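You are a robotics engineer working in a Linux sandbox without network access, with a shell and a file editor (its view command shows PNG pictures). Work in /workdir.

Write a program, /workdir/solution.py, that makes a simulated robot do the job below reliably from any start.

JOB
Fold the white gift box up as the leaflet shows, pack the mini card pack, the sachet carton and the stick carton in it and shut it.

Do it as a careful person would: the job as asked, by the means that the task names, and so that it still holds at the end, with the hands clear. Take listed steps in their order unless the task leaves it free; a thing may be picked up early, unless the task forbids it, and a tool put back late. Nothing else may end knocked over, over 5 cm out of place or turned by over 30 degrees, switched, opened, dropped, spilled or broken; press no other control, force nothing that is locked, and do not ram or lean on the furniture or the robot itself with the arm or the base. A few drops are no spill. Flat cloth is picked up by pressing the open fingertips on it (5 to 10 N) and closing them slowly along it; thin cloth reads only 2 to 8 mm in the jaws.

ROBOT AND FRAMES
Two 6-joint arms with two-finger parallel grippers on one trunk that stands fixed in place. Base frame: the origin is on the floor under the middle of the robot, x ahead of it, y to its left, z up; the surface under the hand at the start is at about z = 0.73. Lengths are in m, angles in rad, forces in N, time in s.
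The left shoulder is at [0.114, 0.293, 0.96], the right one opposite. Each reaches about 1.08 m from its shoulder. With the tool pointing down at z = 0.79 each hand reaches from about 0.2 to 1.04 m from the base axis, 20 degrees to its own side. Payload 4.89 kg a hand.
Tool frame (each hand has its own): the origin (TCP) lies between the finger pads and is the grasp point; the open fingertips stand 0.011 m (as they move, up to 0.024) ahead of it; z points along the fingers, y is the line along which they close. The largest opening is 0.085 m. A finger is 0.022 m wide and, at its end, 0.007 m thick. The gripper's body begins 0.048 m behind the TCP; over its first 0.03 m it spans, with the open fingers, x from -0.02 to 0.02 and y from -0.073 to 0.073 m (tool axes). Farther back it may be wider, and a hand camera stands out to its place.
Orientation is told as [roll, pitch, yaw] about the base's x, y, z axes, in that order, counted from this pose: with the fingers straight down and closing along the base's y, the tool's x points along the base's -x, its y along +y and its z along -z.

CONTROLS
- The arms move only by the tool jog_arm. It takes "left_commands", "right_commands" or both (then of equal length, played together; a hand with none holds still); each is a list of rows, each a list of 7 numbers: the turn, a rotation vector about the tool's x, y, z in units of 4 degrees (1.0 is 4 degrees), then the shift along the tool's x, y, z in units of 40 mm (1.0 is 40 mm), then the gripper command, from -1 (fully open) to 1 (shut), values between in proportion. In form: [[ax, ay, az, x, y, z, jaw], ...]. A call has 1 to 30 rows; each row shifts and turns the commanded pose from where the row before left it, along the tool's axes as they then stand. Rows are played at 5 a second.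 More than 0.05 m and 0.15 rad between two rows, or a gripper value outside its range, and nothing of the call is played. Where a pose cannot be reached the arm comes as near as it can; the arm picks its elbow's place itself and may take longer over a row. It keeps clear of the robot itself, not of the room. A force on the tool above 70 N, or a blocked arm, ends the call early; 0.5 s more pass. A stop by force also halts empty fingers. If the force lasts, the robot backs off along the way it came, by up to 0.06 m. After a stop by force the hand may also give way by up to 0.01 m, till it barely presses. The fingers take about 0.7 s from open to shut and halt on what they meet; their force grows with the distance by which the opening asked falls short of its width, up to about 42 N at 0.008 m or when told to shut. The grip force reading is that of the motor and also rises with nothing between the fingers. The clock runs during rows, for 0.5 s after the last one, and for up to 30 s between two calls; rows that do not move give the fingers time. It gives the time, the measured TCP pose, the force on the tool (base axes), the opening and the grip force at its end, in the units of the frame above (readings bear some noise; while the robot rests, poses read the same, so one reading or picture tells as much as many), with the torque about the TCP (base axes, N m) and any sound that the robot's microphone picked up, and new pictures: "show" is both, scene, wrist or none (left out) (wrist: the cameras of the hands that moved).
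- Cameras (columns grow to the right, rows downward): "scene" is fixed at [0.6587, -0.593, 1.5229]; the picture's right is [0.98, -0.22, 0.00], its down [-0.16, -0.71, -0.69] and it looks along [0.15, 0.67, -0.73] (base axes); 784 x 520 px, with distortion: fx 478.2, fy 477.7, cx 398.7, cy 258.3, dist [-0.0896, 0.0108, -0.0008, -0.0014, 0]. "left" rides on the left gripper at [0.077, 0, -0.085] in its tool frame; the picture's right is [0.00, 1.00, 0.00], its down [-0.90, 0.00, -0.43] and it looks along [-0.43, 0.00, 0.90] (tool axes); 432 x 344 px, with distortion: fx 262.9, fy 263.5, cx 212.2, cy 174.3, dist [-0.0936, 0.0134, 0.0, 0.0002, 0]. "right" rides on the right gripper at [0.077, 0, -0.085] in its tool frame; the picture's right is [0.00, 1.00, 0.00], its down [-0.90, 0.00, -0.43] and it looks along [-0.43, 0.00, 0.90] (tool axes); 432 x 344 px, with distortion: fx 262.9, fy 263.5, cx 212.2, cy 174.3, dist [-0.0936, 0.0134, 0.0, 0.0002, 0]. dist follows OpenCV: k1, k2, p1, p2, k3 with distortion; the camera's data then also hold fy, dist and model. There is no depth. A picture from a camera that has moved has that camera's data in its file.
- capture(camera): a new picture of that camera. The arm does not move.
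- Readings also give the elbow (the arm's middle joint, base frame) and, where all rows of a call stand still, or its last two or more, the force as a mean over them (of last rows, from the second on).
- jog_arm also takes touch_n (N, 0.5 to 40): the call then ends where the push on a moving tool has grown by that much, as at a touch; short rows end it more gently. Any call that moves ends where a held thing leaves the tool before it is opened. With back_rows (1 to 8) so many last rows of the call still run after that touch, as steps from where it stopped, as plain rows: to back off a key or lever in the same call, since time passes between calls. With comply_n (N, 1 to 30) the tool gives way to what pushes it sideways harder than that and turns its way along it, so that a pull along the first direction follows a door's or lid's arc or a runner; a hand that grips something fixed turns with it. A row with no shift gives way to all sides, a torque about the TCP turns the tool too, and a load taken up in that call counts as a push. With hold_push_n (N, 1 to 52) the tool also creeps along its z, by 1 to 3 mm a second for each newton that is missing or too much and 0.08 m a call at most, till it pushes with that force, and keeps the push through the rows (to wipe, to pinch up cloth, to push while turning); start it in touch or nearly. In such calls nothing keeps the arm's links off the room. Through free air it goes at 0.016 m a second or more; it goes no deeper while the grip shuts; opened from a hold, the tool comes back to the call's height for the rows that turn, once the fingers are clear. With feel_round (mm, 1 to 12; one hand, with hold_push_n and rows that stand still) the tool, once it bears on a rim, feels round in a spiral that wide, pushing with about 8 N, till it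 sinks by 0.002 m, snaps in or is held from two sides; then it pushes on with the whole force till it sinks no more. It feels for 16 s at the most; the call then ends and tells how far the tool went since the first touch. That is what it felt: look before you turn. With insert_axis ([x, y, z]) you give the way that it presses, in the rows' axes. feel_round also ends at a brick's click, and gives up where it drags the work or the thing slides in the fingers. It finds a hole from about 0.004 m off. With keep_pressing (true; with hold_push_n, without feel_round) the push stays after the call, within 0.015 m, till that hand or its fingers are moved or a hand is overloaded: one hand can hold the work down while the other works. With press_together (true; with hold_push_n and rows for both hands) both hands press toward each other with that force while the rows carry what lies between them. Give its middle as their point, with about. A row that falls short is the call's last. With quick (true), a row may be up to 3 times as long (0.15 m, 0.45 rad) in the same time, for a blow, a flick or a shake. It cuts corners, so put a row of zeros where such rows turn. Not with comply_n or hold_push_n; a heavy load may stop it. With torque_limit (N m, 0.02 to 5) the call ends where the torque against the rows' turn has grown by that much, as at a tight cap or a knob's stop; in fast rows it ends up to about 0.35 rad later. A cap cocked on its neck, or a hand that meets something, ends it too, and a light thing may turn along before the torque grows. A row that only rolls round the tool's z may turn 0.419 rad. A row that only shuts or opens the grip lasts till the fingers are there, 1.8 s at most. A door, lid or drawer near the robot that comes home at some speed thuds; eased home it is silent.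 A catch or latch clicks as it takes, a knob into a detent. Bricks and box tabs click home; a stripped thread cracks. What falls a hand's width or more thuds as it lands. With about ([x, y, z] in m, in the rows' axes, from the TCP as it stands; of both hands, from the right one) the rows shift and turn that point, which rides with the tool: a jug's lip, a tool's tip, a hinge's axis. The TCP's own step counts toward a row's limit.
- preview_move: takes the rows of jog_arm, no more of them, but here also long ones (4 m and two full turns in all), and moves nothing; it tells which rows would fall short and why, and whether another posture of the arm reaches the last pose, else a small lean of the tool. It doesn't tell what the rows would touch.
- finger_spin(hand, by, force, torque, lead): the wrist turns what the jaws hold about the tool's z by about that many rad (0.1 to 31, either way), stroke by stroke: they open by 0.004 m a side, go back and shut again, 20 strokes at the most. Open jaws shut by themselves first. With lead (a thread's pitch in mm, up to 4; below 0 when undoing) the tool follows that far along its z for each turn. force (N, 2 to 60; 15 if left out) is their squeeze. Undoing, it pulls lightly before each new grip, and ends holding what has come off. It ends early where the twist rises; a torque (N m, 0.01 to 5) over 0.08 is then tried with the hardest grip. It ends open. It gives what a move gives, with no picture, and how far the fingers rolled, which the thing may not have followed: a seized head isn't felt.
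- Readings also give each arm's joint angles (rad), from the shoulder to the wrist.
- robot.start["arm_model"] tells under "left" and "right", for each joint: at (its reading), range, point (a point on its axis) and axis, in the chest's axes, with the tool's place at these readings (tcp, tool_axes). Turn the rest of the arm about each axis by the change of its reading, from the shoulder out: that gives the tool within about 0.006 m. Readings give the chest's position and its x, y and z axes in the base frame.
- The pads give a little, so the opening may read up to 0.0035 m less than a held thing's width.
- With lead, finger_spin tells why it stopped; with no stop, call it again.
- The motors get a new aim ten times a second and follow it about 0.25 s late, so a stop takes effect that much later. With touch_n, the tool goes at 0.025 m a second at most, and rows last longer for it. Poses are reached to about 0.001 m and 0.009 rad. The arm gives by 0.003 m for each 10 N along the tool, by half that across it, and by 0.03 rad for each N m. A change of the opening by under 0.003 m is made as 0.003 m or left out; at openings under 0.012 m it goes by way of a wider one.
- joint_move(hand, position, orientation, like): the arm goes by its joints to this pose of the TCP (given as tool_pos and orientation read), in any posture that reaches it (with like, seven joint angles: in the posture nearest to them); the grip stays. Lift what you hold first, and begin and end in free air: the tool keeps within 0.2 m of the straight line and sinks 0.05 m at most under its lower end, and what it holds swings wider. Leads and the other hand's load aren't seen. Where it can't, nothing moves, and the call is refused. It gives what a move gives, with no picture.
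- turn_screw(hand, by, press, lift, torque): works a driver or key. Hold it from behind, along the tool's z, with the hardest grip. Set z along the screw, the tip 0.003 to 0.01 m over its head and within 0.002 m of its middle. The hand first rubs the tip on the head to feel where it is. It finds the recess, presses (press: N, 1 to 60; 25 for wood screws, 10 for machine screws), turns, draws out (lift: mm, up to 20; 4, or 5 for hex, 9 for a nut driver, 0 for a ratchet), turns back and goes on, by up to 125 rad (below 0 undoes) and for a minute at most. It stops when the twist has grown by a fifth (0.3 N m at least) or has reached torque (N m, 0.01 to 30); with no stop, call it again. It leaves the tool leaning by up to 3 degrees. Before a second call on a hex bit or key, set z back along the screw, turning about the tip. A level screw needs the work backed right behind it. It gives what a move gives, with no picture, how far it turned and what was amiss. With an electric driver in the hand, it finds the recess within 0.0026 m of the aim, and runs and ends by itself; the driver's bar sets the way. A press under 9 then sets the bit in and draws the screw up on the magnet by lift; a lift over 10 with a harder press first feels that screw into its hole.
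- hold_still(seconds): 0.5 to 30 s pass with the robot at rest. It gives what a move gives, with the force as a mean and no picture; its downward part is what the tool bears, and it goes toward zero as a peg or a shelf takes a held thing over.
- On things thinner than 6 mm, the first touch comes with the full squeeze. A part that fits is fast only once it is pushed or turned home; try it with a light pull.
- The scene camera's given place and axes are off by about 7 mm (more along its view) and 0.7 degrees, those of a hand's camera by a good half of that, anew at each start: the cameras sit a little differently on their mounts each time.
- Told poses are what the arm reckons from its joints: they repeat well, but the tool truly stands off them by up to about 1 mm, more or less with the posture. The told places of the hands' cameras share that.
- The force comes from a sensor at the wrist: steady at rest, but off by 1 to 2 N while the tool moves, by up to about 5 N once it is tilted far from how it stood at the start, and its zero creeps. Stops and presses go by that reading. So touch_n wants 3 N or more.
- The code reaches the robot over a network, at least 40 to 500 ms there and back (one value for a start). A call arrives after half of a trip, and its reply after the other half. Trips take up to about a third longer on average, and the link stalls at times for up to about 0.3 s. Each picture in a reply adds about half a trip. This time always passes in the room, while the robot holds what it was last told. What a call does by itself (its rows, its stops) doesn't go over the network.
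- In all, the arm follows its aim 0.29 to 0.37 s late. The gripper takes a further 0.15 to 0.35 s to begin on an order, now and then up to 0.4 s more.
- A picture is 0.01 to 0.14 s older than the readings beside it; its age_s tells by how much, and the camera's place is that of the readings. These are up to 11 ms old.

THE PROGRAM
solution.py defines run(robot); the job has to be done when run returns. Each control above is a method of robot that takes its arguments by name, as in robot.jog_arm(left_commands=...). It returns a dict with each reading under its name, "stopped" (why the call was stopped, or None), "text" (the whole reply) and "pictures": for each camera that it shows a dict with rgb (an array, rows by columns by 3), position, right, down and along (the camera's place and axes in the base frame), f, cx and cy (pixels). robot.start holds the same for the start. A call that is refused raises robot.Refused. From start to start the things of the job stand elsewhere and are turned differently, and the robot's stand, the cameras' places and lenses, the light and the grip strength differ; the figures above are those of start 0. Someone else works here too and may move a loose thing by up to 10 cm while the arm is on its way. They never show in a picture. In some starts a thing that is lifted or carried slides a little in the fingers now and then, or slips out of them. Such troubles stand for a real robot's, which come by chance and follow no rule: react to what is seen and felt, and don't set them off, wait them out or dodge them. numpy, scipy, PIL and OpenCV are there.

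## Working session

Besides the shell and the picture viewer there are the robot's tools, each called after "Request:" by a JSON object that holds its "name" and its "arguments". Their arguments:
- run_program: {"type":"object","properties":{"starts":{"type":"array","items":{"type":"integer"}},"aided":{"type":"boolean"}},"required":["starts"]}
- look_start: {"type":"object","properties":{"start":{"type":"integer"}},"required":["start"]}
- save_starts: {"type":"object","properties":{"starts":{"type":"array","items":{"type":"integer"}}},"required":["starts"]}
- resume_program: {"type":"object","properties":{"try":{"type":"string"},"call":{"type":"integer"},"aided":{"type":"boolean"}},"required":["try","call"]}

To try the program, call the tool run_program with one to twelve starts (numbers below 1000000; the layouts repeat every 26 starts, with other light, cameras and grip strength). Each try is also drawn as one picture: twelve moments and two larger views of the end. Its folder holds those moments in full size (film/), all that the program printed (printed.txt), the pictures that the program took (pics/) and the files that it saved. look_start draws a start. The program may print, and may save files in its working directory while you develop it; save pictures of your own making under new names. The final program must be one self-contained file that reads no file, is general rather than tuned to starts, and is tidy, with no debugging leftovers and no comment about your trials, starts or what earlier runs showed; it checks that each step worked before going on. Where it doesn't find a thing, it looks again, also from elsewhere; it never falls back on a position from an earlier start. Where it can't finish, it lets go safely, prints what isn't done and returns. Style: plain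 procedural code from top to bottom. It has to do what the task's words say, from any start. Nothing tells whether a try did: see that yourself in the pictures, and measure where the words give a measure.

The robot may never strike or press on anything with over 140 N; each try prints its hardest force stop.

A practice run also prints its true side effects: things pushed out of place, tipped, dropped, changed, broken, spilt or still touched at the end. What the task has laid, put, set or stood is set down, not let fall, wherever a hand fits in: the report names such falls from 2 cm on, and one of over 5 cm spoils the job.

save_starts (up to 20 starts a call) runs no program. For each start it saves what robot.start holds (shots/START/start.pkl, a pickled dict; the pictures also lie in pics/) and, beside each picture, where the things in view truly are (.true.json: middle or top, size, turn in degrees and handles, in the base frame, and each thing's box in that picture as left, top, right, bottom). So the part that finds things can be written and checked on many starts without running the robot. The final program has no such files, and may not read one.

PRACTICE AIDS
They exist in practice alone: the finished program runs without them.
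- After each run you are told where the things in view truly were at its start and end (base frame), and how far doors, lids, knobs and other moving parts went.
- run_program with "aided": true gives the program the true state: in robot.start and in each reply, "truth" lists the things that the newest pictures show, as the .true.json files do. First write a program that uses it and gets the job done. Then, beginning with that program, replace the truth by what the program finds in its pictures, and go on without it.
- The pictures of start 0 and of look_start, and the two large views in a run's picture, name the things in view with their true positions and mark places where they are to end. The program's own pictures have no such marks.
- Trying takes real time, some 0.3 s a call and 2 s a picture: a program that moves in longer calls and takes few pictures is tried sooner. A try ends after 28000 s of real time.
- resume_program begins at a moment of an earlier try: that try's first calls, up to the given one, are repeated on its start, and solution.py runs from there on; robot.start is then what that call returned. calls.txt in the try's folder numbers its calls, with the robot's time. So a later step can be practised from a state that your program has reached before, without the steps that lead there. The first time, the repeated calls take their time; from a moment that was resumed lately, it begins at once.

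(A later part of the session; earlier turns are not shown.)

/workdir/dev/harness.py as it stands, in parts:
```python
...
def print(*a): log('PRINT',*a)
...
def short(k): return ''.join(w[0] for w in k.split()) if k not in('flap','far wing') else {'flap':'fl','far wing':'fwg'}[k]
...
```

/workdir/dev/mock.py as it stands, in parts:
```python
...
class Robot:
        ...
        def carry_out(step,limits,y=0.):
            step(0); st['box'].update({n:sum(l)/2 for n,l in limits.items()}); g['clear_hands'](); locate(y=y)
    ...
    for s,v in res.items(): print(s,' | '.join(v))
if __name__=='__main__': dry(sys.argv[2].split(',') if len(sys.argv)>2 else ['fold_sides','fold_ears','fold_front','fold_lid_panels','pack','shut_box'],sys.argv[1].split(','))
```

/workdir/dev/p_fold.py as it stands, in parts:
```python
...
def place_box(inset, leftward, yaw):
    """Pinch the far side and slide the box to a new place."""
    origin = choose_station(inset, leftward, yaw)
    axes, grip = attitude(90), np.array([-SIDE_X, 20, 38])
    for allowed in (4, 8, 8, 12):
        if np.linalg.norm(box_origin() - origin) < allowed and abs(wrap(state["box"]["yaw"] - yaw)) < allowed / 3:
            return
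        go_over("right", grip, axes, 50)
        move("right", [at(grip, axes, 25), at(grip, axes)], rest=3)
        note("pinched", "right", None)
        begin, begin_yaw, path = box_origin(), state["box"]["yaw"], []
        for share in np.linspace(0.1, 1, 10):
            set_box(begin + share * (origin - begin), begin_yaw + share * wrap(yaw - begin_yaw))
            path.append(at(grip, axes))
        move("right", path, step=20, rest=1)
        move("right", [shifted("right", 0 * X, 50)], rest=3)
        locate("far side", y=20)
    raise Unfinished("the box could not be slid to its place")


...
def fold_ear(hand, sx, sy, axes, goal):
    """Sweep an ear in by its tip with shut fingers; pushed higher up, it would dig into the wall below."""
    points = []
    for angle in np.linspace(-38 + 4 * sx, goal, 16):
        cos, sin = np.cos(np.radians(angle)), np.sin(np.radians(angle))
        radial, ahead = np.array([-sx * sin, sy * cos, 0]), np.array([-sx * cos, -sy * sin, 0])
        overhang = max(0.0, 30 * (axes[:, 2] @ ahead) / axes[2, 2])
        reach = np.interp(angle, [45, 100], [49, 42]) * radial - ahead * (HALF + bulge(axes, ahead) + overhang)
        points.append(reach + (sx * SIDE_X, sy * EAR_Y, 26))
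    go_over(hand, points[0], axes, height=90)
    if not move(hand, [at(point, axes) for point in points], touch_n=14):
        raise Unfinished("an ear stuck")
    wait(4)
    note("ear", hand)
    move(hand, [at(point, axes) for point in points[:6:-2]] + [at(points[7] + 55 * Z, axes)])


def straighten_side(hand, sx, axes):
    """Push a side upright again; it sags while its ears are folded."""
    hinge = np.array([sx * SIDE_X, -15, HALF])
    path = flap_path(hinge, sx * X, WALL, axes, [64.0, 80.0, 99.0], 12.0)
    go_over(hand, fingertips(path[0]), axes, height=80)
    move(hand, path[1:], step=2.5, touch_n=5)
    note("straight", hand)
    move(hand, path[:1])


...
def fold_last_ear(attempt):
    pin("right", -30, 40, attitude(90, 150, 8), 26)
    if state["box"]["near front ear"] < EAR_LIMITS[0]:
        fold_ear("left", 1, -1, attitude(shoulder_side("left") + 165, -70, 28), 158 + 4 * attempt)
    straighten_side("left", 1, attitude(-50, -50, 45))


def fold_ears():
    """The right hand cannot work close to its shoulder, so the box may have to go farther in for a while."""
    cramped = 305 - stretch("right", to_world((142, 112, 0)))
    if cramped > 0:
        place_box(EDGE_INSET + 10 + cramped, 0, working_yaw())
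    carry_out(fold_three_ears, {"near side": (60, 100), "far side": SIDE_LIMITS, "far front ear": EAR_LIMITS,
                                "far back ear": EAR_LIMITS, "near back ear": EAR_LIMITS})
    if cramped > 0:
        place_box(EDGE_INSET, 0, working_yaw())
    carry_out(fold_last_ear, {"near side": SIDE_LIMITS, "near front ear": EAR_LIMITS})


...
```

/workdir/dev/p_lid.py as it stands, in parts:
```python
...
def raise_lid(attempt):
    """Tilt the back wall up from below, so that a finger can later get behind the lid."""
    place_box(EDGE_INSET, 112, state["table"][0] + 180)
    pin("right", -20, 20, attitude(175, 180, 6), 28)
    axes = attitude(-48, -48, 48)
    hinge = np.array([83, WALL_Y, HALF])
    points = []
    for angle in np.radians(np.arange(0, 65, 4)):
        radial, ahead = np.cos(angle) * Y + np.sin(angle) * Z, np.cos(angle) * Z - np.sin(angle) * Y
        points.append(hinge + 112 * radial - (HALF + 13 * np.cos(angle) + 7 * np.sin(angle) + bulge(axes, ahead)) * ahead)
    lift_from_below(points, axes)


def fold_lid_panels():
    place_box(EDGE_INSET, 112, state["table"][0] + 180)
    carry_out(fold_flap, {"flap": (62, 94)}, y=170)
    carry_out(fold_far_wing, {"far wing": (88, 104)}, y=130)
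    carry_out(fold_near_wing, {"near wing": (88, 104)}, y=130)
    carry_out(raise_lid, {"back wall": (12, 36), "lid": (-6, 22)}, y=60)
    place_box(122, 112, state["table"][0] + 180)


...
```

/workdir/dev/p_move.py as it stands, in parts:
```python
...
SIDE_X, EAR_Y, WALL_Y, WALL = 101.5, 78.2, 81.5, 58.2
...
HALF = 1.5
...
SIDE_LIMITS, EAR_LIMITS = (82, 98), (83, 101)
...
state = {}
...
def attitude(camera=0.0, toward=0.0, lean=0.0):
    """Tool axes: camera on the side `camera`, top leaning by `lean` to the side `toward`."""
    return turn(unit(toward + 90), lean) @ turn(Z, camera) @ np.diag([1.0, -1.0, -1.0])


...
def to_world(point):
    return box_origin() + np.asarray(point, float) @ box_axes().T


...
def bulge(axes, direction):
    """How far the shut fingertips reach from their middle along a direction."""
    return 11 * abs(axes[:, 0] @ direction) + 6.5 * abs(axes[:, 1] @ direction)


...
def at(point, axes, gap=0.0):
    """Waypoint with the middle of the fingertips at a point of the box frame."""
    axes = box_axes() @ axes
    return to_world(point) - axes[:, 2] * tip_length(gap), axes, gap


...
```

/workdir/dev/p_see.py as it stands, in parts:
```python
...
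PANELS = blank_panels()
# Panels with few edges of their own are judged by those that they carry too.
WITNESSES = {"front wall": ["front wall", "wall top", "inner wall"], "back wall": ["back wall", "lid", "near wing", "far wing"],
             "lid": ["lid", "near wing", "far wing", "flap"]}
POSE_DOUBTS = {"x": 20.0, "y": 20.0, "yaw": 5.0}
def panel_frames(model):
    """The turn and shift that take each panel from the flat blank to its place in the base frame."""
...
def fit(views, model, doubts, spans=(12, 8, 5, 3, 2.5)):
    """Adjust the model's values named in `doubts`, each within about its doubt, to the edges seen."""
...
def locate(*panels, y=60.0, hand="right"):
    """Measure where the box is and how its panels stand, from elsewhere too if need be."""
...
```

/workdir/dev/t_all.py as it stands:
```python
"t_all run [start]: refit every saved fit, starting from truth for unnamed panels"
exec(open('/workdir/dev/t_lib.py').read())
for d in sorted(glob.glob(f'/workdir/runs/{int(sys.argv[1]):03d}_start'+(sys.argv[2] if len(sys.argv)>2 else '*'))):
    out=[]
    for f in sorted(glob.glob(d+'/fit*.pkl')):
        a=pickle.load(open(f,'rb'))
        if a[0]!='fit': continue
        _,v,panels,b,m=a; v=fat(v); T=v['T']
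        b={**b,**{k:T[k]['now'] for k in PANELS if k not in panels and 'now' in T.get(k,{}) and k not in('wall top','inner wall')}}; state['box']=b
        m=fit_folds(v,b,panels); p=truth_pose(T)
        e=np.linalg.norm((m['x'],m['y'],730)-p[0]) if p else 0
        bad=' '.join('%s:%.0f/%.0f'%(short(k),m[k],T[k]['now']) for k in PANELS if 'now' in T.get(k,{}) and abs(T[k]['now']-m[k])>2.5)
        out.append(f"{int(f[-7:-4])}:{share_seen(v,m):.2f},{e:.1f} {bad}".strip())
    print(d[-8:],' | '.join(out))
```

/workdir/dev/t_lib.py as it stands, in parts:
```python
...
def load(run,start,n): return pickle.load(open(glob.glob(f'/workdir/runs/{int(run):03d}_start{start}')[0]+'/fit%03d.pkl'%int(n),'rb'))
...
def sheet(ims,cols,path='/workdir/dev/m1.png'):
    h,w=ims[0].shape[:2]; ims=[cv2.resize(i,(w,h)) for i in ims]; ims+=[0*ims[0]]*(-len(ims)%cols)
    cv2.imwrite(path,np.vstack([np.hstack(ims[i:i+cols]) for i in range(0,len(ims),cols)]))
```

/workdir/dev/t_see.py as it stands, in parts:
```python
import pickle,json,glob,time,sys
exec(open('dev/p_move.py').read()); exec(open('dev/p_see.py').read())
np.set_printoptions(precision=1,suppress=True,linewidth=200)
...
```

View /workdir/dev/m1.png

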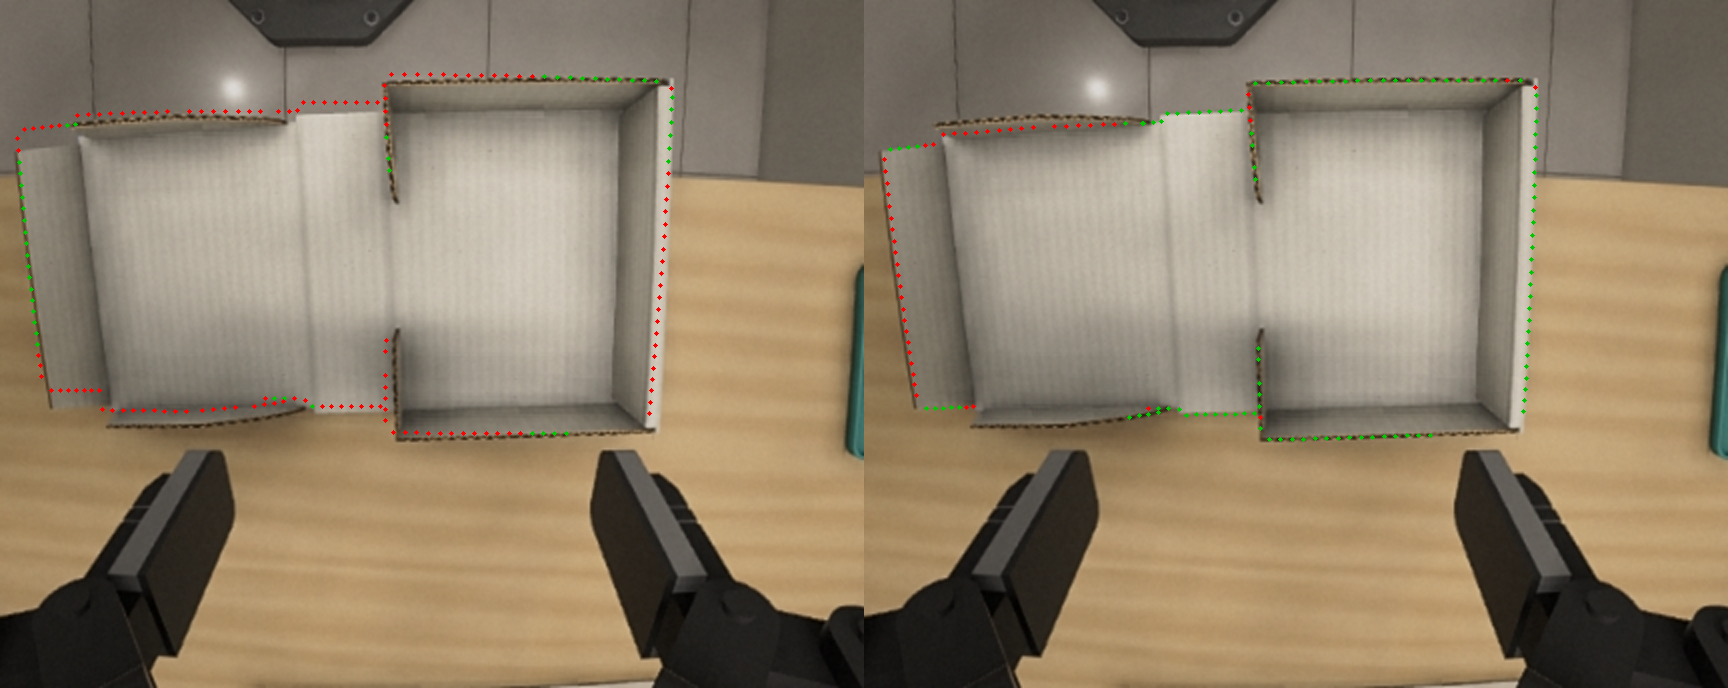

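```bash
cd /workdir; cat > dev/grip.py <<'E'
"shut-gripper point cloud against the box model (box frame)"
exec(open('/workdir/dev/t_lib.py').read())
def cloud():
    P=[]
    for s in np.arange(0,100,2.):
        hy=np.interp(s,[20,48,72],[7,31,46]); hx=11 if s<=20 else 13.5 if s<=38 else 19.5
        for u in np.linspace(-1,1,9): P+=[(hx*u,hy,-s),(hx*u,-hy,-s),(hx,hy*u,-s),(-hx,hy*u,-s)]
    return np.array(P)
CL=cloud()
def gap(tipp,axes,angles,inset=60,skip=0):
    P=(CL@axes.T+tipp)[CL[:,2]<=-skip]; S=-CL[CL[:,2]<=-skip,2]; best=(1e9,)
    m={**dict.fromkeys(PANELS,0.),'x':0,'y':0,'yaw':0,**angles}
    for n,(A,sh) in panel_frames(m).items():
        L=(P+730*Z-sh)@A; O=PANELS[n][1]; E=np.roll(O,-1,0)-O
        t=np.clip(((L[:,None,:2]-O[:,:2])*E[:,:2]).sum(2)/(E**2).sum(1),0,1); d=np.linalg.norm(L[:,None,:2]-O[:,:2]-t[...,None]*E[:,:2],axis=2).min(1)
        inw=np.cross(Z,E); ins=(L@inw.T>(O*inw).sum(1)).all(1); d[ins]=0
        D=np.hypot(d,np.maximum(abs(L[:,2]-1.5)-1.5,0)); i=D.argmin(); best=min(best,(round(D[i],1),short(n),int(S[i])))
    T=np.hypot(np.maximum(P[:,0]-inset,0),np.maximum(P[:,2],0)).min()
    return best,round(T)
BOX={'front wall':90,'wall top':88,'inner wall':92,'near side':90,'far side':90,**{k:90 for k in PANELS if k.endswith(' ear')},'flap':78,'near wing':95,'far wing':95}
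E
cat > /tmp/t.py <<'E'
exec(open('/workdir/dev/grip.py').read())
for att in [(-48,-48,48),(-25,-25,50),(0,-48,52),(0,-40,58),(-15,-40,60),(-40,-40,62),(-30,-30,60),(-30,-45,65),(-45,-45,70),(0,-30,55),(20,-45,55)]:
    A=attitude(*att); o=[]
    for deg in (0,20,40,64):
        a=np.radians(deg); rad,ah=np.cos(a)*Y+np.sin(a)*Z,np.cos(a)*Z-np.sin(a)*Y
        for d in np.arange(45,0,-1.):
            g=gap(np.array([83,WALL_Y,HALF])+112*rad-d*ah,A,{**BOX,'back wall':deg})
            if g[0][0]<=0.6: break
        o.append((int(d),*g[0][1:]))
    p=np.array([83,WALL_Y+112,HALF-o[0][0]-6]); print(att,o,'approach',gap(p,A,BOX))
E
python /tmp/t.py
```

```text
(-48, -48, 48) [(45, 'bw', 60), (45, 'bw', 58), (45, 'l', 36), (45, 'l', 38)] approach ((np.float64(0.0), 'bw', 64), 13)
(-25, -25, 50) [(45, 'l', 46), (45, 'l', 40), (45, 'l', 38), (45, 'l', 40)] approach ((np.float64(0.0), 'bw', 64), 14)
(0, -48, 52) [(45, 'bw', 76), (45, 'bw', 58), (45, 'l', 40), (45, 'l', 38)] approach ((np.float64(0.0), 'l', 42), 13)
(0, -40, 58) [(43, 'nw', 40), (45, 'bw', 58), (45, 'l', 40), (45, 'l', 38)] approach ((np.float64(2.9), 'nw', 40), 13)
(-15, -40, 60) [(39, 'bw', 68), (45, 'bw', 62), (45, 'l', 40), (45, 'l', 38)] approach ((np.float64(4.4), 'bw', 64), 13)
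(-40, -40, 62) [(45, 'bw', 58), (45, 'bw', 62), (45, 'l', 38), (45, 'l', 38)] approach ((np.float64(0.0), 'bw', 70), 15)
(-30, -30, 60) [(45, 'bw', 60), (45, 'l', 40), (45, 'l', 38), (45, 'l', 40)] approach ((np.float64(0.4), 'bw', 66), 15)
(-30, -45, 65) [(45, 'bw', 88), (45, 'bw', 60), (45, 'l', 40), (45, 'l', 38)] approach ((np.float64(5.0), 'bw', 92), 14)
(-45, -45, 70) [(45, 'bw', 74), (45, 'bw', 62), (45, 'l', 38), (45, 'l', 38)] approach ((np.float64(1.8), 'bw', 86), 15)
(0, -30, 55) [(37, 'nw', 40), (45, 'l', 46), (45, 'l', 40), (45, 'l', 38)] approach ((np.float64(2.3), 'nw', 40), 14)
(20, -45, 55) [(45, 'l', 40), (45, 'l', 38), (45, 'l', 40), (45, 'l', 40)] approach ((np.float64(0.0), 'l', 42), 14)
```

```bash
cd /workdir; cat > /tmp/t.py <<'E'
exec(open('/workdir/dev/grip.py').read())
for att in [(-48,-48,48),(-40,-40,56),(-30,-30,56),(-40,-40,65),(-15,-40,58),(-65,-40,58)]:
  for x in (92,97,103):
    A=attitude(*att); o=[]
    for deg in (0,20,40,64):
        a=np.radians(deg); rad,ah=np.cos(a)*Y+np.sin(a)*Z,np.cos(a)*Z-np.sin(a)*Y
        for d in np.arange(45,-10,-1.):
            g=gap(np.array([x,WALL_Y,HALF])+112*rad-d*ah,A,{**BOX,'back wall':deg})
            if g[0][0]<=0.8: break
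        o.append('%d %s@%d'%(d,*g[0][1:]))
    p=np.array([x,WALL_Y+112,HALF-int(o[0].split()[0])-6]); g=gap(p,A,BOX); print(att,x,' | '.join(o),'  approach %.0f %s@%d'%g[0],g[1])
E
python /tmp/t.py
```

```text
(-48, -48, 48) 92 45 bw@60 | 45 bw@58 | 45 l@36 | 45 l@38   approach 0 bw@64 22
(-48, -48, 48) 97 45 bw@60 | 45 l@40 | 45 l@36 | 45 l@40   approach 0 bw@64 27
(-48, -48, 48) 103 45 bw@60 | 45 nw@40 | 45 nw@40 | 45 l@40   approach 0 bw@64 33
(-40, -40, 56) 92 45 bw@58 | 45 l@40 | 45 l@38 | 45 l@38   approach 0 bw@60 23
(-40, -40, 56) 97 43 nw@48 | 45 nw@40 | 45 nw@40 | 45 nw@40   approach 0 bw@60 28
(-40, -40, 56) 103 14 l@6 | 15 l@6 | 14 nw@8 | 11 nw@8   approach 5 l@10 34
(-30, -30, 56) 92 38 nw@40 | 34 nw@30 | 35 nw@30 | 45 nw@40   approach 3 nw@48 23
(-30, -30, 56) 97 18 l@12 | 19 l@12 | 19 l@12 | 16 l@12   approach 4 nw@22 28
(-30, -30, 56) 103 13 l@4 | 14 l@4 | 14 l@4 | 11 l@4   approach 5 l@8 34
(-40, -40, 65) 92 45 bw@60 | 45 nw@42 | 45 nw@40 | 45 nw@40   approach 4 bw@70 24
(-40, -40, 65) 97 17 l@12 | 19 l@12 | 19 l@12 | 17 l@12   approach 4 nw@22 29
(-40, -40, 65) 103 13 l@2 | 14 l@4 | 13 nw@6 | 11 l@4   approach 5 l@6 35
(-15, -40, 58) 92 35 bw@60 | 45 nw@48 | 45 nw@40 | 45 nw@40   approach 5 bw@58 22
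(-15, -40, 58) 97 19 nw@22 | 24 nw@22 | 27 nw@22 | 26 nw@22   approach 2 nw@40 27
(-15, -40, 58) 103 11 l@4 | 14 l@6 | 15 l@6 | 14 l@6   approach 5 l@2 33
(-65, -40, 58) 92 45 bw@60 | 45 nw@40 | 45 nw@38 | 45 nw@44   approach 0 bw@64 26
(-65, -40, 58) 97 18 l@10 | 18 l@10 | 16 l@10 | 14 nw@10   approach 4 bw@48 31
(-65, -40, 58) 103 13 l@0 | 12 nw@4 | 9 nw@4 | 7 nw@0   approach 5 l@6 37
```

```bash
cd /workdir; python - <<'E'
s=open('dev/p_lid.py').read()
s=s.replace("axes = attitude(-48, -48, 48)\n    hinge = np.array([83, WALL_Y, HALF])","axes = attitude(-38, -38, 58)\n    hinge = np.array([98, WALL_Y, HALF])")
s=s.replace("points.append(hinge + 112 * radial - (HALF + 13 * np.cos(angle) + 7 * np.sin(angle) + bulge(axes, ahead)) * ahead)","points.append(hinge + 112 * radial - 17 * ahead)")
s=s.replace('"lid": (-6, 22)}, y=60)','"lid": (-6, 22)}, y=130)')
open('dev/p_lid.py','w').write(s)
s=open('dev/p_see.py').read()
s=s.replace('"back wall": ["back wall", "lid", "near wing", "far wing"],\n             "lid": ["lid", "near wing", "far wing", "flap"]}','"lid": ["lid", "near wing", "far wing", "flap"],\n             "back wall": ["back wall", "lid", "near wing", "far wing", "flap"]}')
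open('dev/p_see.py','w').write(s)
s=open('dev/p_fold.py').read()
s=s.replace('locate("far side", y=20)','locate(y=20)')
s=s.replace('''    for angle in np.linspace(-38 + 4 * sx, goal, 16):''','''    for angle in np.linspace(-56, goal, 17):''')
s=s.replace("points[:6:-2]] + [at(points[7] + 55 * Z, axes)]","points[:7:-2]] + [at(points[8] + 55 * Z, axes)]")
s=s.replace('''    if state["box"]["near front ear"] < EAR_LIMITS[0]:
        fold_ear("left"''','''    if state["box"]["near side"] < 72:
        straighten_side("left", 1, attitude(-50, -50, 45))
    if state["box"]["near front ear"] < EAR_LIMITS[0]:
        fold_ear("left"''')
s=s.replace("[64.0, 80.0, 99.0], 12.0)","[52.0, 66.0, 80.0, 99.0], 12.0)")
s=s.replace("to_world((142, 112, 0))","to_world((150, 100, 0))")
open('dev/p_fold.py','w').write(s)
E
dev/mk2 0,18,1,7e626 20,22,4 | grep -v '^s '; cat > /tmp/t.py <<'E'
exec(open('/workdir/dev/grip.py').read())
A=attitude(-38,-38,58)
for x in (95,98,101):
    o=[]
    for deg in (0,20,40,64):
        a=np.radians(deg); rad,ah=np.cos(a)*Y+np.sin(a)*Z,np.cos(a)*Z-np.sin(a)*Y
        for d in np.arange(30,-10,-1.):
            g=gap(np.array([x,WALL_Y,HALF])+112*rad-d*ah,A,{**BOX,'back wall':deg})
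            if g[0][0]<=0.8: break
        o.append('%d %s@%d'%(d,*g[0][1:]))
    g=gap(np.array([x,WALL_Y+112,HALF-25]),A,BOX); print(x,' | '.join(o),'  approach %.0f %s@%d'%g[0],g[1])
E
python /tmp/t.py
```

```text
fold_three_ears 0: 25cam-w3 | 18: 25cam-w3 | 1: 30cam-w3 | 7e626: 28cam-w3
fold_near_side 20: -2lw2P
fold_three_ears 20: 33cam-w3 | 22: 27cam-w3 | 4: 27cam-w3
lock_front 20: 5lw2P
fold_near_wing 20: 20link-upper
raise_lid 20: 1lw2P
draw_nearer 22: L0/809 | 4: L0/807
95 25 nw@26 | 30 nw@26 | 29 nw@24 | 28 nw@26   approach 1 nw@26 26
98 18 l@12 | 19 l@12 | 19 l@12 | 16 l@12   approach 4 nw@24 29
101 15 l@8 | 17 l@8 | 16 nw@10 | 13 l@8   approach 6 nw@22 32
```

```bash
cd /workdir; python - <<'E'
s=open('dev/p_lid.py').read()
s=s.replace("hinge = np.array([98, WALL_Y, HALF])","hinge = np.array([99, WALL_Y, HALF])")
s=s.replace('''y=130)
    carry_out(raise_lid,''','''y=130)


def lift_lid():
    carry_out(raise_lid,''')
open('dev/p_lid.py','w').write(s)
E
sed -i "s/'fold_lid_panels','pack'/'fold_lid_panels','lift_lid','pack'/" dev/mock.py
echo 'survey,fold_sides,fold_ears,fold_front,fold_lid_panels,lift_lid,pack,shut_box' > dev/ALL; dev/mk $(cat dev/ALL) v=1
```

```text
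(no output)
```

Request:
{"name": "run_program", "arguments": {"starts": [7,20,22], "aided": true}}

```text
start 7: the program ran to its end; ended at 1054 s after 431 calls; force stops 0; side effects: none; picture: runs/042_start7/film.png
truly, at the start (base frame, m): white gift box middle [0.803, 0.065, 0.731], turned 163.0 degrees; mini card pack middle [0.844, 0.438, 0.742], turned -95.0 degrees; white gift box inside top [0.803, 0.063, 0.733], turned 163.0 degrees; sachet carton middle [0.924, 0.431, 0.742], turned -96.0 degrees; stick carton middle [0.777, 0.443, 0.742], turned -94.0 degrees; white gift box right lid wing middle [0.625, -0.111, 0.731], turned to 0.0 degrees (shut 90.0, open 0.0); white gift box right back ear middle [0.647, 0.0, 0.731], turned to 0.0 degrees (shut 90.0, open 0.0); white gift box lid middle [0.741, -0.142, 0.731], turned to 0.0 degrees (shut 90.0, open 0.0); white gift box lid flap middle [0.711, -0.239, 0.731], turned to 0.0 degrees (shut 90.0, open 0.0); white gift box back wall middle [0.771, -0.041, 0.731], turned to -0.0 degrees (shut 90.0, open 0.0); white gift box right side middle [0.678, 0.103, 0.731], turned to 0.0 degrees (shut 90.0, open 0.0); white gift box left lid wing middle [0.854, -0.18, 0.731], turned to 0.0 degrees (shut 90.0, open 0.0); white gift box right front ear middle [0.709, 0.206, 0.731], turned to -0.0 degrees (shut 90.0, open 0.0); white gift box left back ear middle [0.897, -0.076, 0.731], turned to 0.0 degrees (shut 90.0, open 0.0)
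truly, at the end (base frame, m): white gift box middle [0.74, -0.01, 0.731], turned -180.0 degrees; mini card pack middle [0.844, 0.438, 0.742], turned -95.0 degrees; white gift box inside top [0.74, -0.012, 0.733], turned -180.0 degrees; sachet carton middle [0.924, 0.431, 0.742], turned -96.0 degrees; stick carton middle [0.741, -0.057, 0.741], turned 180.0 degrees; white gift box left back ear middle [0.813, -0.089, 0.761], turned to 88.9 degrees (shut 90.0, open 0.0); white gift box right back ear middle [0.668, -0.088, 0.761], turned to 90.9 degrees (shut 90.0, open 0.0); white gift box back wall middle [0.74, -0.118, 0.743], turned to 22.7 degrees (shut 90.0, open 0.0); white gift box wall top middle [0.74, 0.069, 0.79], turned to 89.0 degrees (shut 90.0, open 0.0); white gift box left side middle [0.842, -0.01, 0.761], turned to 89.6 degrees (shut 90.0, open 0.0); white gift box right side middle [0.639, -0.01, 0.761], turned to 89.4 degrees (shut 90.0, open 0.0); white gift box inner wall middle [0.74, 0.065, 0.761], turned to 90.3 degrees (shut 90.0, open 0.0); white gift box front wall middle [0.74, 0.072, 0.761], turned to 89.5 degrees (shut 90.0, open 0.0); white gift box lid middle [0.74, -0.216, 0.783], turned to -0.7 degrees (shut 90.0, open 0.0); white gift box right front ear middle [0.668, 0.069, 0.761], turned to 89.6 degrees (shut 90.0, open 0.0); white gift box left lid wing middle [0.835, -0.211, 0.805], turned to 95.8 degrees (shut 90.0, open 0.0)
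truly, parts that move: white gift box right lid wing turns from 90 (shut) to 0 (open) degrees: 0 at the start, 0 to 161.5 on the way, 95.6 at the end; white gift box right back ear turns from 90 (shut) to 0 (open) degrees: 0 at the start, -34.3 to 155.4 on the way, 90.9 at the end; white gift box lid turns from 90 (shut) to 0 (open) degrees: 0 at the start, -0.7 to 5.5 on the way, -0.7 at the end; white gift box lid flap turns from 90 (shut) to 0 (open) degrees: 0 at the start, 0 to 134.8 on the way, 79.4 at the end; white gift box back wall turns from 90 (shut) to 0 (open) degrees: -0 at the start, -0.1 to 62.1 on the way, 22.7 at the end; white gift box right side turns from 90 (shut) to 0 (open) degrees: 0 at the start, 0 to 148.5 on the way, 89.4 at the end; white gift box left lid wing turns from 90 (shut) to 0 (open) degrees: 0 at the start, 0 to 161.6 on the way, 95.8 at the end; white gift box right front ear turns from 90 (shut) to 0 (open) degrees: -0 at the start, -34.3 to 155 on the way, 89.6 at the end

start 20: the program ran to its end; ended at 643 s after 238 calls; force stops 0; side effects: none; picture: runs/042_start20/film.png
truly, at the start (base frame, m): white gift box middle [0.515, -0.587, 0.731], turned 153.0 degrees; mini card pack middle [0.755, -0.301, 0.742], turned 55.0 degrees; white gift box inside top [0.514, -0.588, 0.733], turned 153.0 degrees; sachet carton middle [0.689, -0.255, 0.742], turned 54.0 degrees; stick carton middle [0.81, -0.339, 0.742], turned 56.0 degrees; white gift box back wall middle [0.464, -0.685, 0.731], turned to -0.0 degrees (shut 90.0, open 0.0); white gift box left side middle [0.631, -0.647, 0.731], turned to 0.0 degrees (shut 90.0, open 0.0); white gift box left back ear middle [0.581, -0.742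, 0.731], turned to 0.0 degrees (shut 90.0, open 0.0); white gift box right side middle [0.399, -0.527, 0.731], turned to 0.0 degrees (shut 90.0, open 0.0); white gift box front wall middle [0.566, -0.488, 0.731], turned to -0.0 degrees (shut 90.0, open 0.0); white gift box right back ear middle [0.35, -0.622, 0.731], turned to 0.0 degrees (shut 90.0, open 0.0); white gift box lid middle [0.415, -0.779, 0.731], turned to 0.0 degrees (shut 90.0, open 0.0); white gift box wall top middle [0.581, -0.46, 0.731], turned to -0.0 degrees (shut 90.0, open 0.0); white gift box left front ear middle [0.68, -0.551, 0.731], turned to -0.0 degrees (shut 90.0, open 0.0); white gift box right front ear middle [0.449, -0.431, 0.731], turned to -0.0 degrees (shut 90.0, open 0.0); white gift box left lid wing middle [0.52, -0.837, 0.731], turned to 0.0 degrees (shut 90.0, open 0.0)
truly, at the end (base frame, m): white gift box middle [0.572, -0.403, 0.731], turned 135.0 degrees; mini card pack middle [0.755, -0.301, 0.742], turned 55.0 degrees; white gift box inside top [0.571, -0.405, 0.733], turned 135.0 degrees; sachet carton middle [0.689, -0.255, 0.742], turned 54.0 degrees; stick carton middle [0.81, -0.339, 0.742], turned 56.0 degrees; white gift box wall top middle [0.628, -0.348, 0.79], turned to 88.1 degrees (shut 90.0, open 0.0); white gift box left side middle [0.645, -0.475, 0.761], turned to 89.4 degrees (shut 90.0, open 0.0); white gift box left back ear middle [0.568, -0.511, 0.761], turned to 87.8 degrees (shut 90.0, open 0.0); white gift box inner wall middle [0.625, -0.351, 0.761], turned to 91.1 degrees (shut 90.0, open 0.0); white gift box front wall middle [0.63, -0.345, 0.761], turned to 89.5 degrees (shut 90.0, open 0.0); white gift box left lid wing middle [0.498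, -0.613, 0.804], turned to 95.0 degrees (shut 90.0, open 0.0); white gift box right back ear middle [0.466, -0.407, 0.761], turned to 91.2 degrees (shut 90.0, open 0.0); white gift box back wall middle [0.496, -0.48, 0.743], turned to 22.2 degrees (shut 90.0, open 0.0); white gift box right side middle [0.5, -0.332, 0.761], turned to 89.1 degrees (shut 90.0, open 0.0); white gift box lid middle [0.427, -0.55, 0.782], turned to -0.5 degrees (shut 90.0, open 0.0); white gift box right lid wing middle [0.363, -0.479, 0.804], turned to 95.1 degrees (shut 90.0, open 0.0)
truly, parts that move: white gift box back wall turns from 90 (shut) to 0 (open) degrees: -0 at the start, -0.2 to 62.1 on the way, 22.2 at the end; white gift box left side turns from 90 (shut) to 0 (open) degrees: 0 at the start, 0 to 147.5 on the way, 89.4 at the end; white gift box left back ear turns from 90 (shut) to 0 (open) degrees: 0 at the start, -29.8 to 151.9 on the way, 87.8 at the end; white gift box right side turns from 90 (shut) to 0 (open) degrees: 0 at the start, 0 to 147.1 on the way, 89.1 at the end; white gift box front wall turns from 90 (shut) to 0 (open) degrees: -0 at the start, -0 to 90.4 on the way, 89.5 at the end; white gift box right back ear turns from 90 (shut) to 0 (open) degrees: 0 at the start, -28.1 to 157.1 on the way, 91.2 at the end; white gift box lid turns from 90 (shut) to 0 (open) degrees: 0 at the start, -0.5 to 5.4 on the way, -0.5 at the end; white gift box wall top turns from 90 (shut) to 0 (open) degrees: -0 at the start, -0 to 96.4 on the way, 88.1 at the end

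start 22: the program ran to its end; ended at 750 s after 286 calls; force stops 0; side effects: none; picture: runs/042_start22/film.png
truly, at the start (base frame, m): white gift box middle [0.756, -0.331, 0.731], turned 134.0 degrees; mini card pack middle [0.932, -0.037, 0.742], turned -39.0 degrees; white gift box inside top [0.755, -0.332, 0.733], turned 134.0 degrees; sachet carton middle [0.983, 0.025, 0.742], turned -40.0 degrees; stick carton middle [0.89, -0.088, 0.742], turned -38.0 degrees; white gift box right back ear middle [0.588, -0.312, 0.731], turned to 0.0 degrees (shut 90.0, open 0.0); white gift box right lid wing middle [0.515, -0.398, 0.731], turned to 0.0 degrees (shut 90.0, open 0.0); white gift box back wall middle [0.677, -0.408, 0.731], turned to -0.0 degrees (shut 90.0, open 0.0); white gift box lid middle [0.601, -0.481, 0.731], turned to 0.0 degrees (shut 90.0, open 0.0); white gift box right side middle [0.666, -0.237, 0.731], turned to 0.0 degrees (shut 90.0, open 0.0); white gift box lid flap middle [0.528, -0.551, 0.731], turned to 0.0 degrees (shut 90.0, open 0.0); white gift box left back ear middle [0.77, -0.5, 0.731], turned to 0.0 degrees (shut 90.0, open 0.0); white gift box left lid wing middle [0.681, -0.569, 0.731], turned to 0.0 degrees (shut 90.0, open 0.0); white gift box right front ear middle [0.743, -0.162, 0.731], turned to -0.0 degrees (shut 90.0, open 0.0); white gift box front wall middle [0.836, -0.254, 0.731], turned to -0.0 degrees (shut 90.0, open 0.0); white gift box left side middle [0.847, -0.425, 0.731], turned to 0.0 degrees (shut 90.0, open 0.0)
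truly, at the end (base frame, m): white gift box middle [0.673, -0.303, 0.731], turned 135.0 degrees; mini card pack middle [0.932, -0.037, 0.742], turned -39.0 degrees; white gift box inside top [0.672, -0.304, 0.733], turned 135.0 degrees; sachet carton middle [0.983, 0.025, 0.742], turned -40.0 degrees; stick carton middle [0.641, -0.335, 0.741], turned -45.0 degrees; box leaflet middle [0.952, -0.561, 0.863], turned -133.0 degrees; white gift box left side middle [0.745, -0.374, 0.761], turned to 90.4 degrees (shut 90.0, open 0.0); white gift box wall top middle [0.728, -0.247, 0.789], turned to 91.2 degrees (shut 90.0, open 0.0); white gift box left back ear middle [0.669, -0.408, 0.76], turned to 90.8 degrees (shut 90.0, open 0.0); white gift box inner wall middle [0.726, -0.25, 0.761], turned to 88.1 degrees (shut 90.0, open 0.0); white gift box front wall middle [0.731, -0.245, 0.761], turned to 89.5 degrees (shut 90.0, open 0.0); white gift box left lid wing middle [0.597, -0.514, 0.8], turned to 95.3 degrees (shut 90.0, open 0.0); white gift box back wall middle [0.596, -0.38, 0.742], turned to 20.4 degrees (shut 90.0, open 0.0); white gift box right back ear middle [0.568, -0.306, 0.761], turned to 93.4 degrees (shut 90.0, open 0.0); white gift box lid middle [0.526, -0.45, 0.778], turned to -0.6 degrees (shut 90.0, open 0.0)
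truly, parts that move: white gift box right back ear turns from 90 (shut) to 0 (open) degrees: 0 at the start, -44.3 to 159.9 on the way, 93.4 at the end; white gift box right lid wing turns from 90 (shut) to 0 (open) degrees: 0 at the start, 0 to 161.6 on the way, 95.7 at the end; white gift box back wall turns from 90 (shut) to 0 (open) degrees: -0 at the start, -0.1 to 57.1 on the way, 20.4 at the end; white gift box lid turns from 90 (shut) to 0 (open) degrees: 0 at the start, -0.6 to 5.8 on the way, -0.6 at the end; white gift box right side turns from 90 (shut) to 0 (open) degrees: 0 at the start, 0 to 151 on the way, 89.6 at the end; white gift box lid flap turns from 90 (shut) to 0 (open) degrees: 0 at the start, 0 to 131.5 on the way, 77.3 at the end; white gift box left back ear turns from 90 (shut) to 0 (open) degrees: 0 at the start, -52.6 to 155.9 on the way, 90.8 at the end; white gift box left lid wing turns from 90 (shut) to 0 (open) degrees: 0 at the start, 0 to 160.9 on the way, 95.3 at the end
```

```bash
cd /workdir; dev/last 3 '==|FAIL|PRINT|AMISS|DONE|heard|MISS' 200; for d in runs/042*; do echo $d; sed -n '/== lift_lid/,$p' $d/log.txt | sed 's/  */ /g; s/\[ /[/g; s/ \]/]/g; s/\. / /g; s/\.\]/]/g' | cut -c1-150 | head -14; done
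```

```text
#### runs/042_start20
== survey t0 04:28:56 cpu1
== fold_sides t23 04:29:15 cpu8
== fold_ears t158 04:30:25 cpu11
== fold_front t347 04:32:04 cpu13
 heard: click, click
== fold_lid_panels t409 04:32:38 cpu13
== lift_lid t580 04:33:59 cpu14
== pack t639 04:34:27 cpu15
 MISS ['run', 'pack', 'stow'] [660 -504 206] got [399 -287 163] 44 q [24 14 0 109 123 90 -21]
FAIL Unfinished('the left hand did not reach its place') ['pack:1061', 'stow:254', 'travel:1270', 'travel:212']
#### runs/042_start22
== survey t0 04:28:56 cpu1
== fold_sides t23 04:29:14 cpu8
== fold_ears t166 04:30:28 cpu10
== fold_front t327 04:31:56 cpu12
 heard: click, click
== fold_lid_panels t395 04:32:34 cpu12
== lift_lid t565 04:33:55 cpu13
== pack t628 04:34:24 cpu14
FAIL Unfinished('the stick carton was not found') ['pack:1072', 'spot_item:993', 'rough_place:987']
#### runs/042_start7
== survey t0 04:28:56 cpu1
== fold_sides t23 04:29:14 cpu9
== fold_ears t171 04:30:28 cpu11
== fold_front t335 04:31:59 cpu12
 heard: click, click
== fold_lid_panels t402 04:32:39 cpu13
== lift_lid t584 04:34:01 cpu14
== pack t648 04:34:28 cpu14
FAIL Unfinished('not packed: stick carton, mini card pack, sachet carton') ['pack:1080']
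runs/042_start20
== lift_lid t580 04:33:59 cpu14
 station [60.0, -116.52]
pin r t589 [-21 19 3] e [0 0 0] F [6 1 29] w0.0 
lifted l t602 [99 146 94] e [-0.2 0.2 -0.6] F [2 1 -2] w0.0 nw:95 fbe:88 bw:62 fs:89 iw:91 fw:90 nbe:91 wt:88 ffe:90 l:5 ns:89
 fit16 t621 moved [-0.1 1] 0.5 sh0.92 err [1 -0.6] 0.2 bw:18/22 l:4/-0
 station [122.0, -116.52]
pinched r t628 [-102 20 38] e [-0.4 0.3 0.2] F [-1 0 0] w2.7 
 fit17 t638 moved [0.6 -0.7] -0.1 sh0.91 err [0 -0.7] 0.1
== pack t639 04:34:27 cpu15
 item18 mini s [-70 -204] r9.5 err [10.9 -6.2] 5 z742
 stop l [399 -287 163] F [-0 -1 0] stopped in row 6 (left hand): the arm was blocked (forearm on somethin
 MISS ['run', 'pack', 'stow'] [660 -504 206] got [399 -287 163] 44 q [24 14 0 109 123 90 -21]
FAIL Unfinished('the left hand did not reach its place') ['pack:1061', 'stow:254', 'travel:1270', 'travel:212']
left [399.4 -287 163.3] e [0 0 0] F [0 0 0] q [24 14 0 109 123 90 -21]
runs/042_start22
== lift_lid t565 04:33:55 cpu13
 station [60.0, -260.99]
pin r t576 [-20 20 3] e [0 0 0] F [5 6 27] w0.0 
lifted l t588 [100 146 95] e [0.9 -0.2 0.4] F [3 1 -2] w0.0 nw:96 fbe:91 bw:57 fs:90 iw:88 fw:90 wt:91 nbe:93 ffe:90 l:6 ns:90
 fit14 t608 moved [-1.8 -0.6] 0.6 sh0.95 err [0.6 -1.2] 0.1 wt:86/91 bw:16/20 l:4/-1
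 station [122.0, -260.99]
pinched r t616 [-102 20 38] e [0 0.2 0.1] F [-1 1 -0] w2.9 
 fit15 t626 moved [0.2 -0.5] -0.1 sh0.93 err [0.9 -1.9] 0.1 wt:86/91 iw:94/88
== pack t628 04:34:24 cpu14
 item16 mini r [3 -349] r10.5 err [-14.2 -15] -6 z742
 item17 mini r [3 -349] r10.4 err [-14.1 -14.9] -6 z742
 item18 sach s [11 -434] r12.6 err [-10.8 -10.8] -5 z742
 item19 stic r [-3 -300] r2.4 err [-2.3 -2.4] 3 z742
 fit20 t647 moved [-0.2 0.3] -0.0 sh0.93 err [0.7 -1.6] 0.1 wt:86/91 iw:94/88 l:5/-1
runs/042_start7
== lift_lid t584 04:34:01 cpu14
 station [60.0, 7.42]
pin r t595 [-21 19 3] e [0 0 0] F [5 2 27] w0.0 
lifted l t608 [100 147 95] e [0.6 0.7 0.1] F [3 1 -2] w0.0 nw:96 fbe:89 bw:62 fs:90 iw:90 nbe:91 fw:90 wt:89 ffe:90 l:6 ns:90
 fit14 t628 moved [1 0.1] 0.6 sh0.94 err [-0.3 -0.5] -0.2 bw:18/23 l:5/-0
 station [122.0, 7.42]
pinched r t636 [-101 20 38] e [0.4 -0.3 0.1] F [-1 1 -0] w2.9 
 fit15 t646 moved [1.3 0.3] -0.1 sh0.81 err [-0.3 -0.1] -0.2
== pack t648 04:34:28 cpu14
 item16 mini s [-106 -445] r2.2 err [2.4 -2.2] 1 z742
 survey17 [739.3 -8.9] 180 [0.9, 0.91] err [-0.3 -0.1] -0.2
 item18 mini s [-106 -445] r1.7 err [2.5 -2.3] 1 z742
 item19 sach s [-184 -439] r3.6 err [1.3 -1.4] 3 z742
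 item20 stic s [-37 -450] r2.2 err [0.4 -2.2] 7 z742
```

```bash
cd /workdir; for d in runs/042_start22 runs/042_start7; do echo $d; sed -n '/== pack/,$p' $d/log.txt | sed 's/  */ /g; s/\[ /[/g; s/ \]/]/g; s/\. / /g; s/\.\]/]/g' | cut -c1-130 | sed -n '6,30p'; done; tail -3 runs/042_start20/log.txt | cut -c1-400; tail -4 runs/042_start20/calls.txt | cut -c1-300
```

```text
runs/042_start22
 fit20 t647 moved [-0.2 0.3] -0.0 sh0.93 err [0.7 -1.6] 0.1 wt:86/91 iw:94/88 l:5/-1
 item21 stic r [-2 -303] r1.4 err [-0.9 -0.6] -1 z742
 item22 stic r [-2 -305] r0.6 err [-0 1.3] -1 z742
 item23 stic r [-3 -305] r0.7 err [1.1 0.9] -0 z742
grasp r t665 [-2 -306 8] e [0.7 -0.6 0.7] F [-1 -0 -0] w25.5 
 stop r [-1 48 7] F [-0 1 1] stopped in row 10 (right hand): the force on the tool changed by as mu
set r t674 [-1 48 7] e [0 0 0] F [-0 1 1] w25.5 
 fit24 t680 moved [0.1 -0.4] 0.0 sh0.93 err [0.8 -1.9] 0.1 wt:86/91 iw:94/88 l:5/-1
 item25 stic s [-0 49] r2.2 err [-0.4 0.3] 0 z741
 item26 stic r [-8 47] r10.1 err [6.5 -4.2] -0 z741
 item27 stic r [-0 47] r0.7 err [0.7 1.5] 1 z741
grasp r t695 [-0 47 7] e [-0.1 -0.2 -0.3] F [-1 -0 -0] w25.5 
 stop r [-0 48 7] F [0 -1 1] stopped in row 10 (right hand): the force on the tool changed by as mu
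set r t702 [-0 48 7] e [0 0 0] F [0 -1 1] w25.5 
 fit28 t708 moved [0 -0.1] -0.0 sh0.91 err [0.9 -2] 0.1 wt:86/91 iw:94/88
 item29 stic s [-0 47] r3.7 err [0.6 0.4] -1 z741
 item30 stic r [-4 46] r9.1 err [4.3 -1.3] -1 z741
 item31 stic r [-0 46] r0.8 err [1.4 1] 0 z741
grasp r t724 [-0 47 7] e [0.3 0.5 -0.6] F [0 0 0] w25.5 
 stop r [-1 47 7] F [0 1 2] stopped in row 10 (right hand): the force on the tool changed by as mu
set r t730 [-1 47 7] e [0 0 0] F [0 1 2] w25.5 
 fit32 t736 moved [0.2 0.3] 0.0 sh0.92 err [1 -1.7] 0.1 wt:86/91 iw:94/88
FAIL Unfinished('the stick carton was not found') ['pack:1072', 'spot_item:993', 'rough_place:987']
left [659.7 -360.3 207.7] e [-0.1 0.1 0.1] F [0.8 -0.5 0.8] q [-19 -10 0 126 117 91 -19]
right [-248.6 -50 301.2] e [0 0 0] F [0 0 0] q [-11 50 0 33 83 90 -22]
runs/042_start7
 item20 stic s [-37 -450] r2.2 err [0.4 -2.2] 7 z742
 fit21 t668 moved [0.5 0.1] -0.1 sh0.94 err [0.2 0] -0.3
 item22 stic s [-36 -450] r2.3 err [0.1 -2.3] 7 z742
 item23 stic l [-36 -452] r0.6 err [0.2 0.1] -0 z742
 item24 stic l [-35 -451] r0.8 err [-0.4 -1.4] -1 z742
grasp l t685 [-35 -451 8] e [-0.2 -0.6 0.4] F [0 -0 0] w25.6 
 stop l [-1 48 7] F [-0 1 1] stopped in row 10 (left hand): the force on the tool changed by as muc
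set l t696 [-1 48 7] e [0 0 0] F [-0 1 1] w25.6 
 fit25 t702 moved [0.1 0.5] 0.0 sh0.92 err [0.3 -0.5] -0.3
 item26 stic l [-15 47] r14.2 err [14.8 -0.5] -0 z741
 item27 stic l [-8 33] r11.4 err [7.8 13.9] 0 z741
 item28 stic l [-1 47] r1.2 err [0.2 -0.8] 1 z741
 item29 stic l [0 47] r0.8 err [-0.7 -0.6] 0 z741
grasp l t721 [1 47 8] e [0.8 0.1 0.5] F [-0 0 -0] w25.6 
 stop l [-0 48 8] F [-0 1 1] stopped in row 10 (left hand): the force on the tool changed by as muc
set l t728 [-0 48 8] e [0 0 0] F [-0 1 1] w25.6 
 fit30 t734 moved [-0.5 0.2] -0.0 sh0.93 err [0.7 -0.3] -0.3
 item31 stic l [-16 48] r13.4 err [13.6 -0.7] 0 z741
 item32 stic l [-10 33] r12.7 err [8.3 14.3] 0 z741
 item33 stic l [-2 48] r1.2 err [-0.5 -0.9] 1 z741
 item34 stic l [-0 48] r0.8 err [-1.6 -1] 0 z741
grasp l t753 [-1 48 8] e [-0.3 0.1 0.8] F [-0 0 0] w25.6 
 stop l [0 48 8] F [-0 -0 2] stopped in row 10 (left hand): the force on the tool changed by as muc
set l t760 [0 48 8] e [0 0 0] F [-0 -0 2] w25.6 
 fit35 t766 moved [-0.2 0.4] 0.0 sh0.94 err [0.6 0.1] -0.3
right [-45.5  20.5 250.4] e [ 0.1 -0.4 -0.2] F [ 1.6  1.  -0.1] q [-21.  13.   0.  96.  95.  84.  23.]
time: 641.8
wt:88 fs:89 fbe:88 iw:91 fw:90 fwg:95 nbe:91 bw:22 ns:89 nw:95
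235 639.4 s hold_still
236 639.5 s capture
237 641.8 s jog_arm
238 642.7 s jog_arm
```

```bash
cd /workdir; cat dev/mont.py | head -20; ls runs/042_start20 runs/042_start20/film | head -60 | tr '\n' ' '; ls runs/042_start20/pics | tail -6
```

```text
import sys,cv2,numpy as np
def mont(files,cols,w,out):
    ims=[]
    for f in files:
        im=cv2.imread(f) if isinstance(f,str) else f
        h=int(im.shape[0]*w/im.shape[1]); im=cv2.resize(im,(w,h),interpolation=cv2.INTER_AREA if w<im.shape[1] else cv2.INTER_CUBIC)
        if isinstance(f,str): cv2.putText(im,'/'.join(f.split('/')[-3:]),(3,12),0,0.4,(0,255,255),1)
        ims.append(im)
    H=max(i.shape[0] for i in ims)
    ims=[np.pad(i,((0,H-i.shape[0]),(0,0),(0,0))) for i in ims]
    while len(ims)%cols: ims.append(np.zeros_like(ims[0]))
    cv2.imwrite(out,np.vstack([np.hstack(ims[i:i+cols]) for i in range(0,len(ims),cols)]))
if __name__=='__main__':
    mont(sys.argv[4:],int(sys.argv[2]),int(sys.argv[3]),sys.argv[1])
runs/042_start20: calls.txt film film.png fit001.pkl fit002.pkl fit003.pkl fit004.pkl fit005.pkl fit006.pkl fit007.pkl fit008.pkl fit009.pkl fit010.pkl fit011.pkl fit012.pkl fit013.pkl fit014.pkl fit015.pkl fit016.pkl fit017.pkl fit018.pkl fold_ears.pkl fold_front.pkl fold_lid_panels.pkl fold_sides.pkl lift_lid.pkl log.txt pics printed.txt solution.py survey.pkl  runs/042_start20/film: 00_0s.png 01_26s.png 02_52s.png 03_94s.png 04_122s.png 05_163s.png 06_213s.png 07_271s.png 08_338s.png 09_475s.png 10_593s.png 11_643s.png 282_left.json
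282_left.png
282_right.json
282_right.png
282_scene.json
282_scene.png
```

```bash
cd /workdir; cat > /tmp/t.py <<'E'
exec(open('/workdir/dev/t_lib.py').read())
ims=[cv2.imread('runs/042_start20/pics/282_scene.png'),cv2.imread('runs/042_start20/film/11_643s.png')]
for r,s,n in((42,7,25),(42,22,24)):
    a=load(r,s,n); ims.append(a[1]['rgb'][:,:,::-1].copy())
sheet(ims,2)
E
python /tmp/t.py
```

```text
(no output)
```

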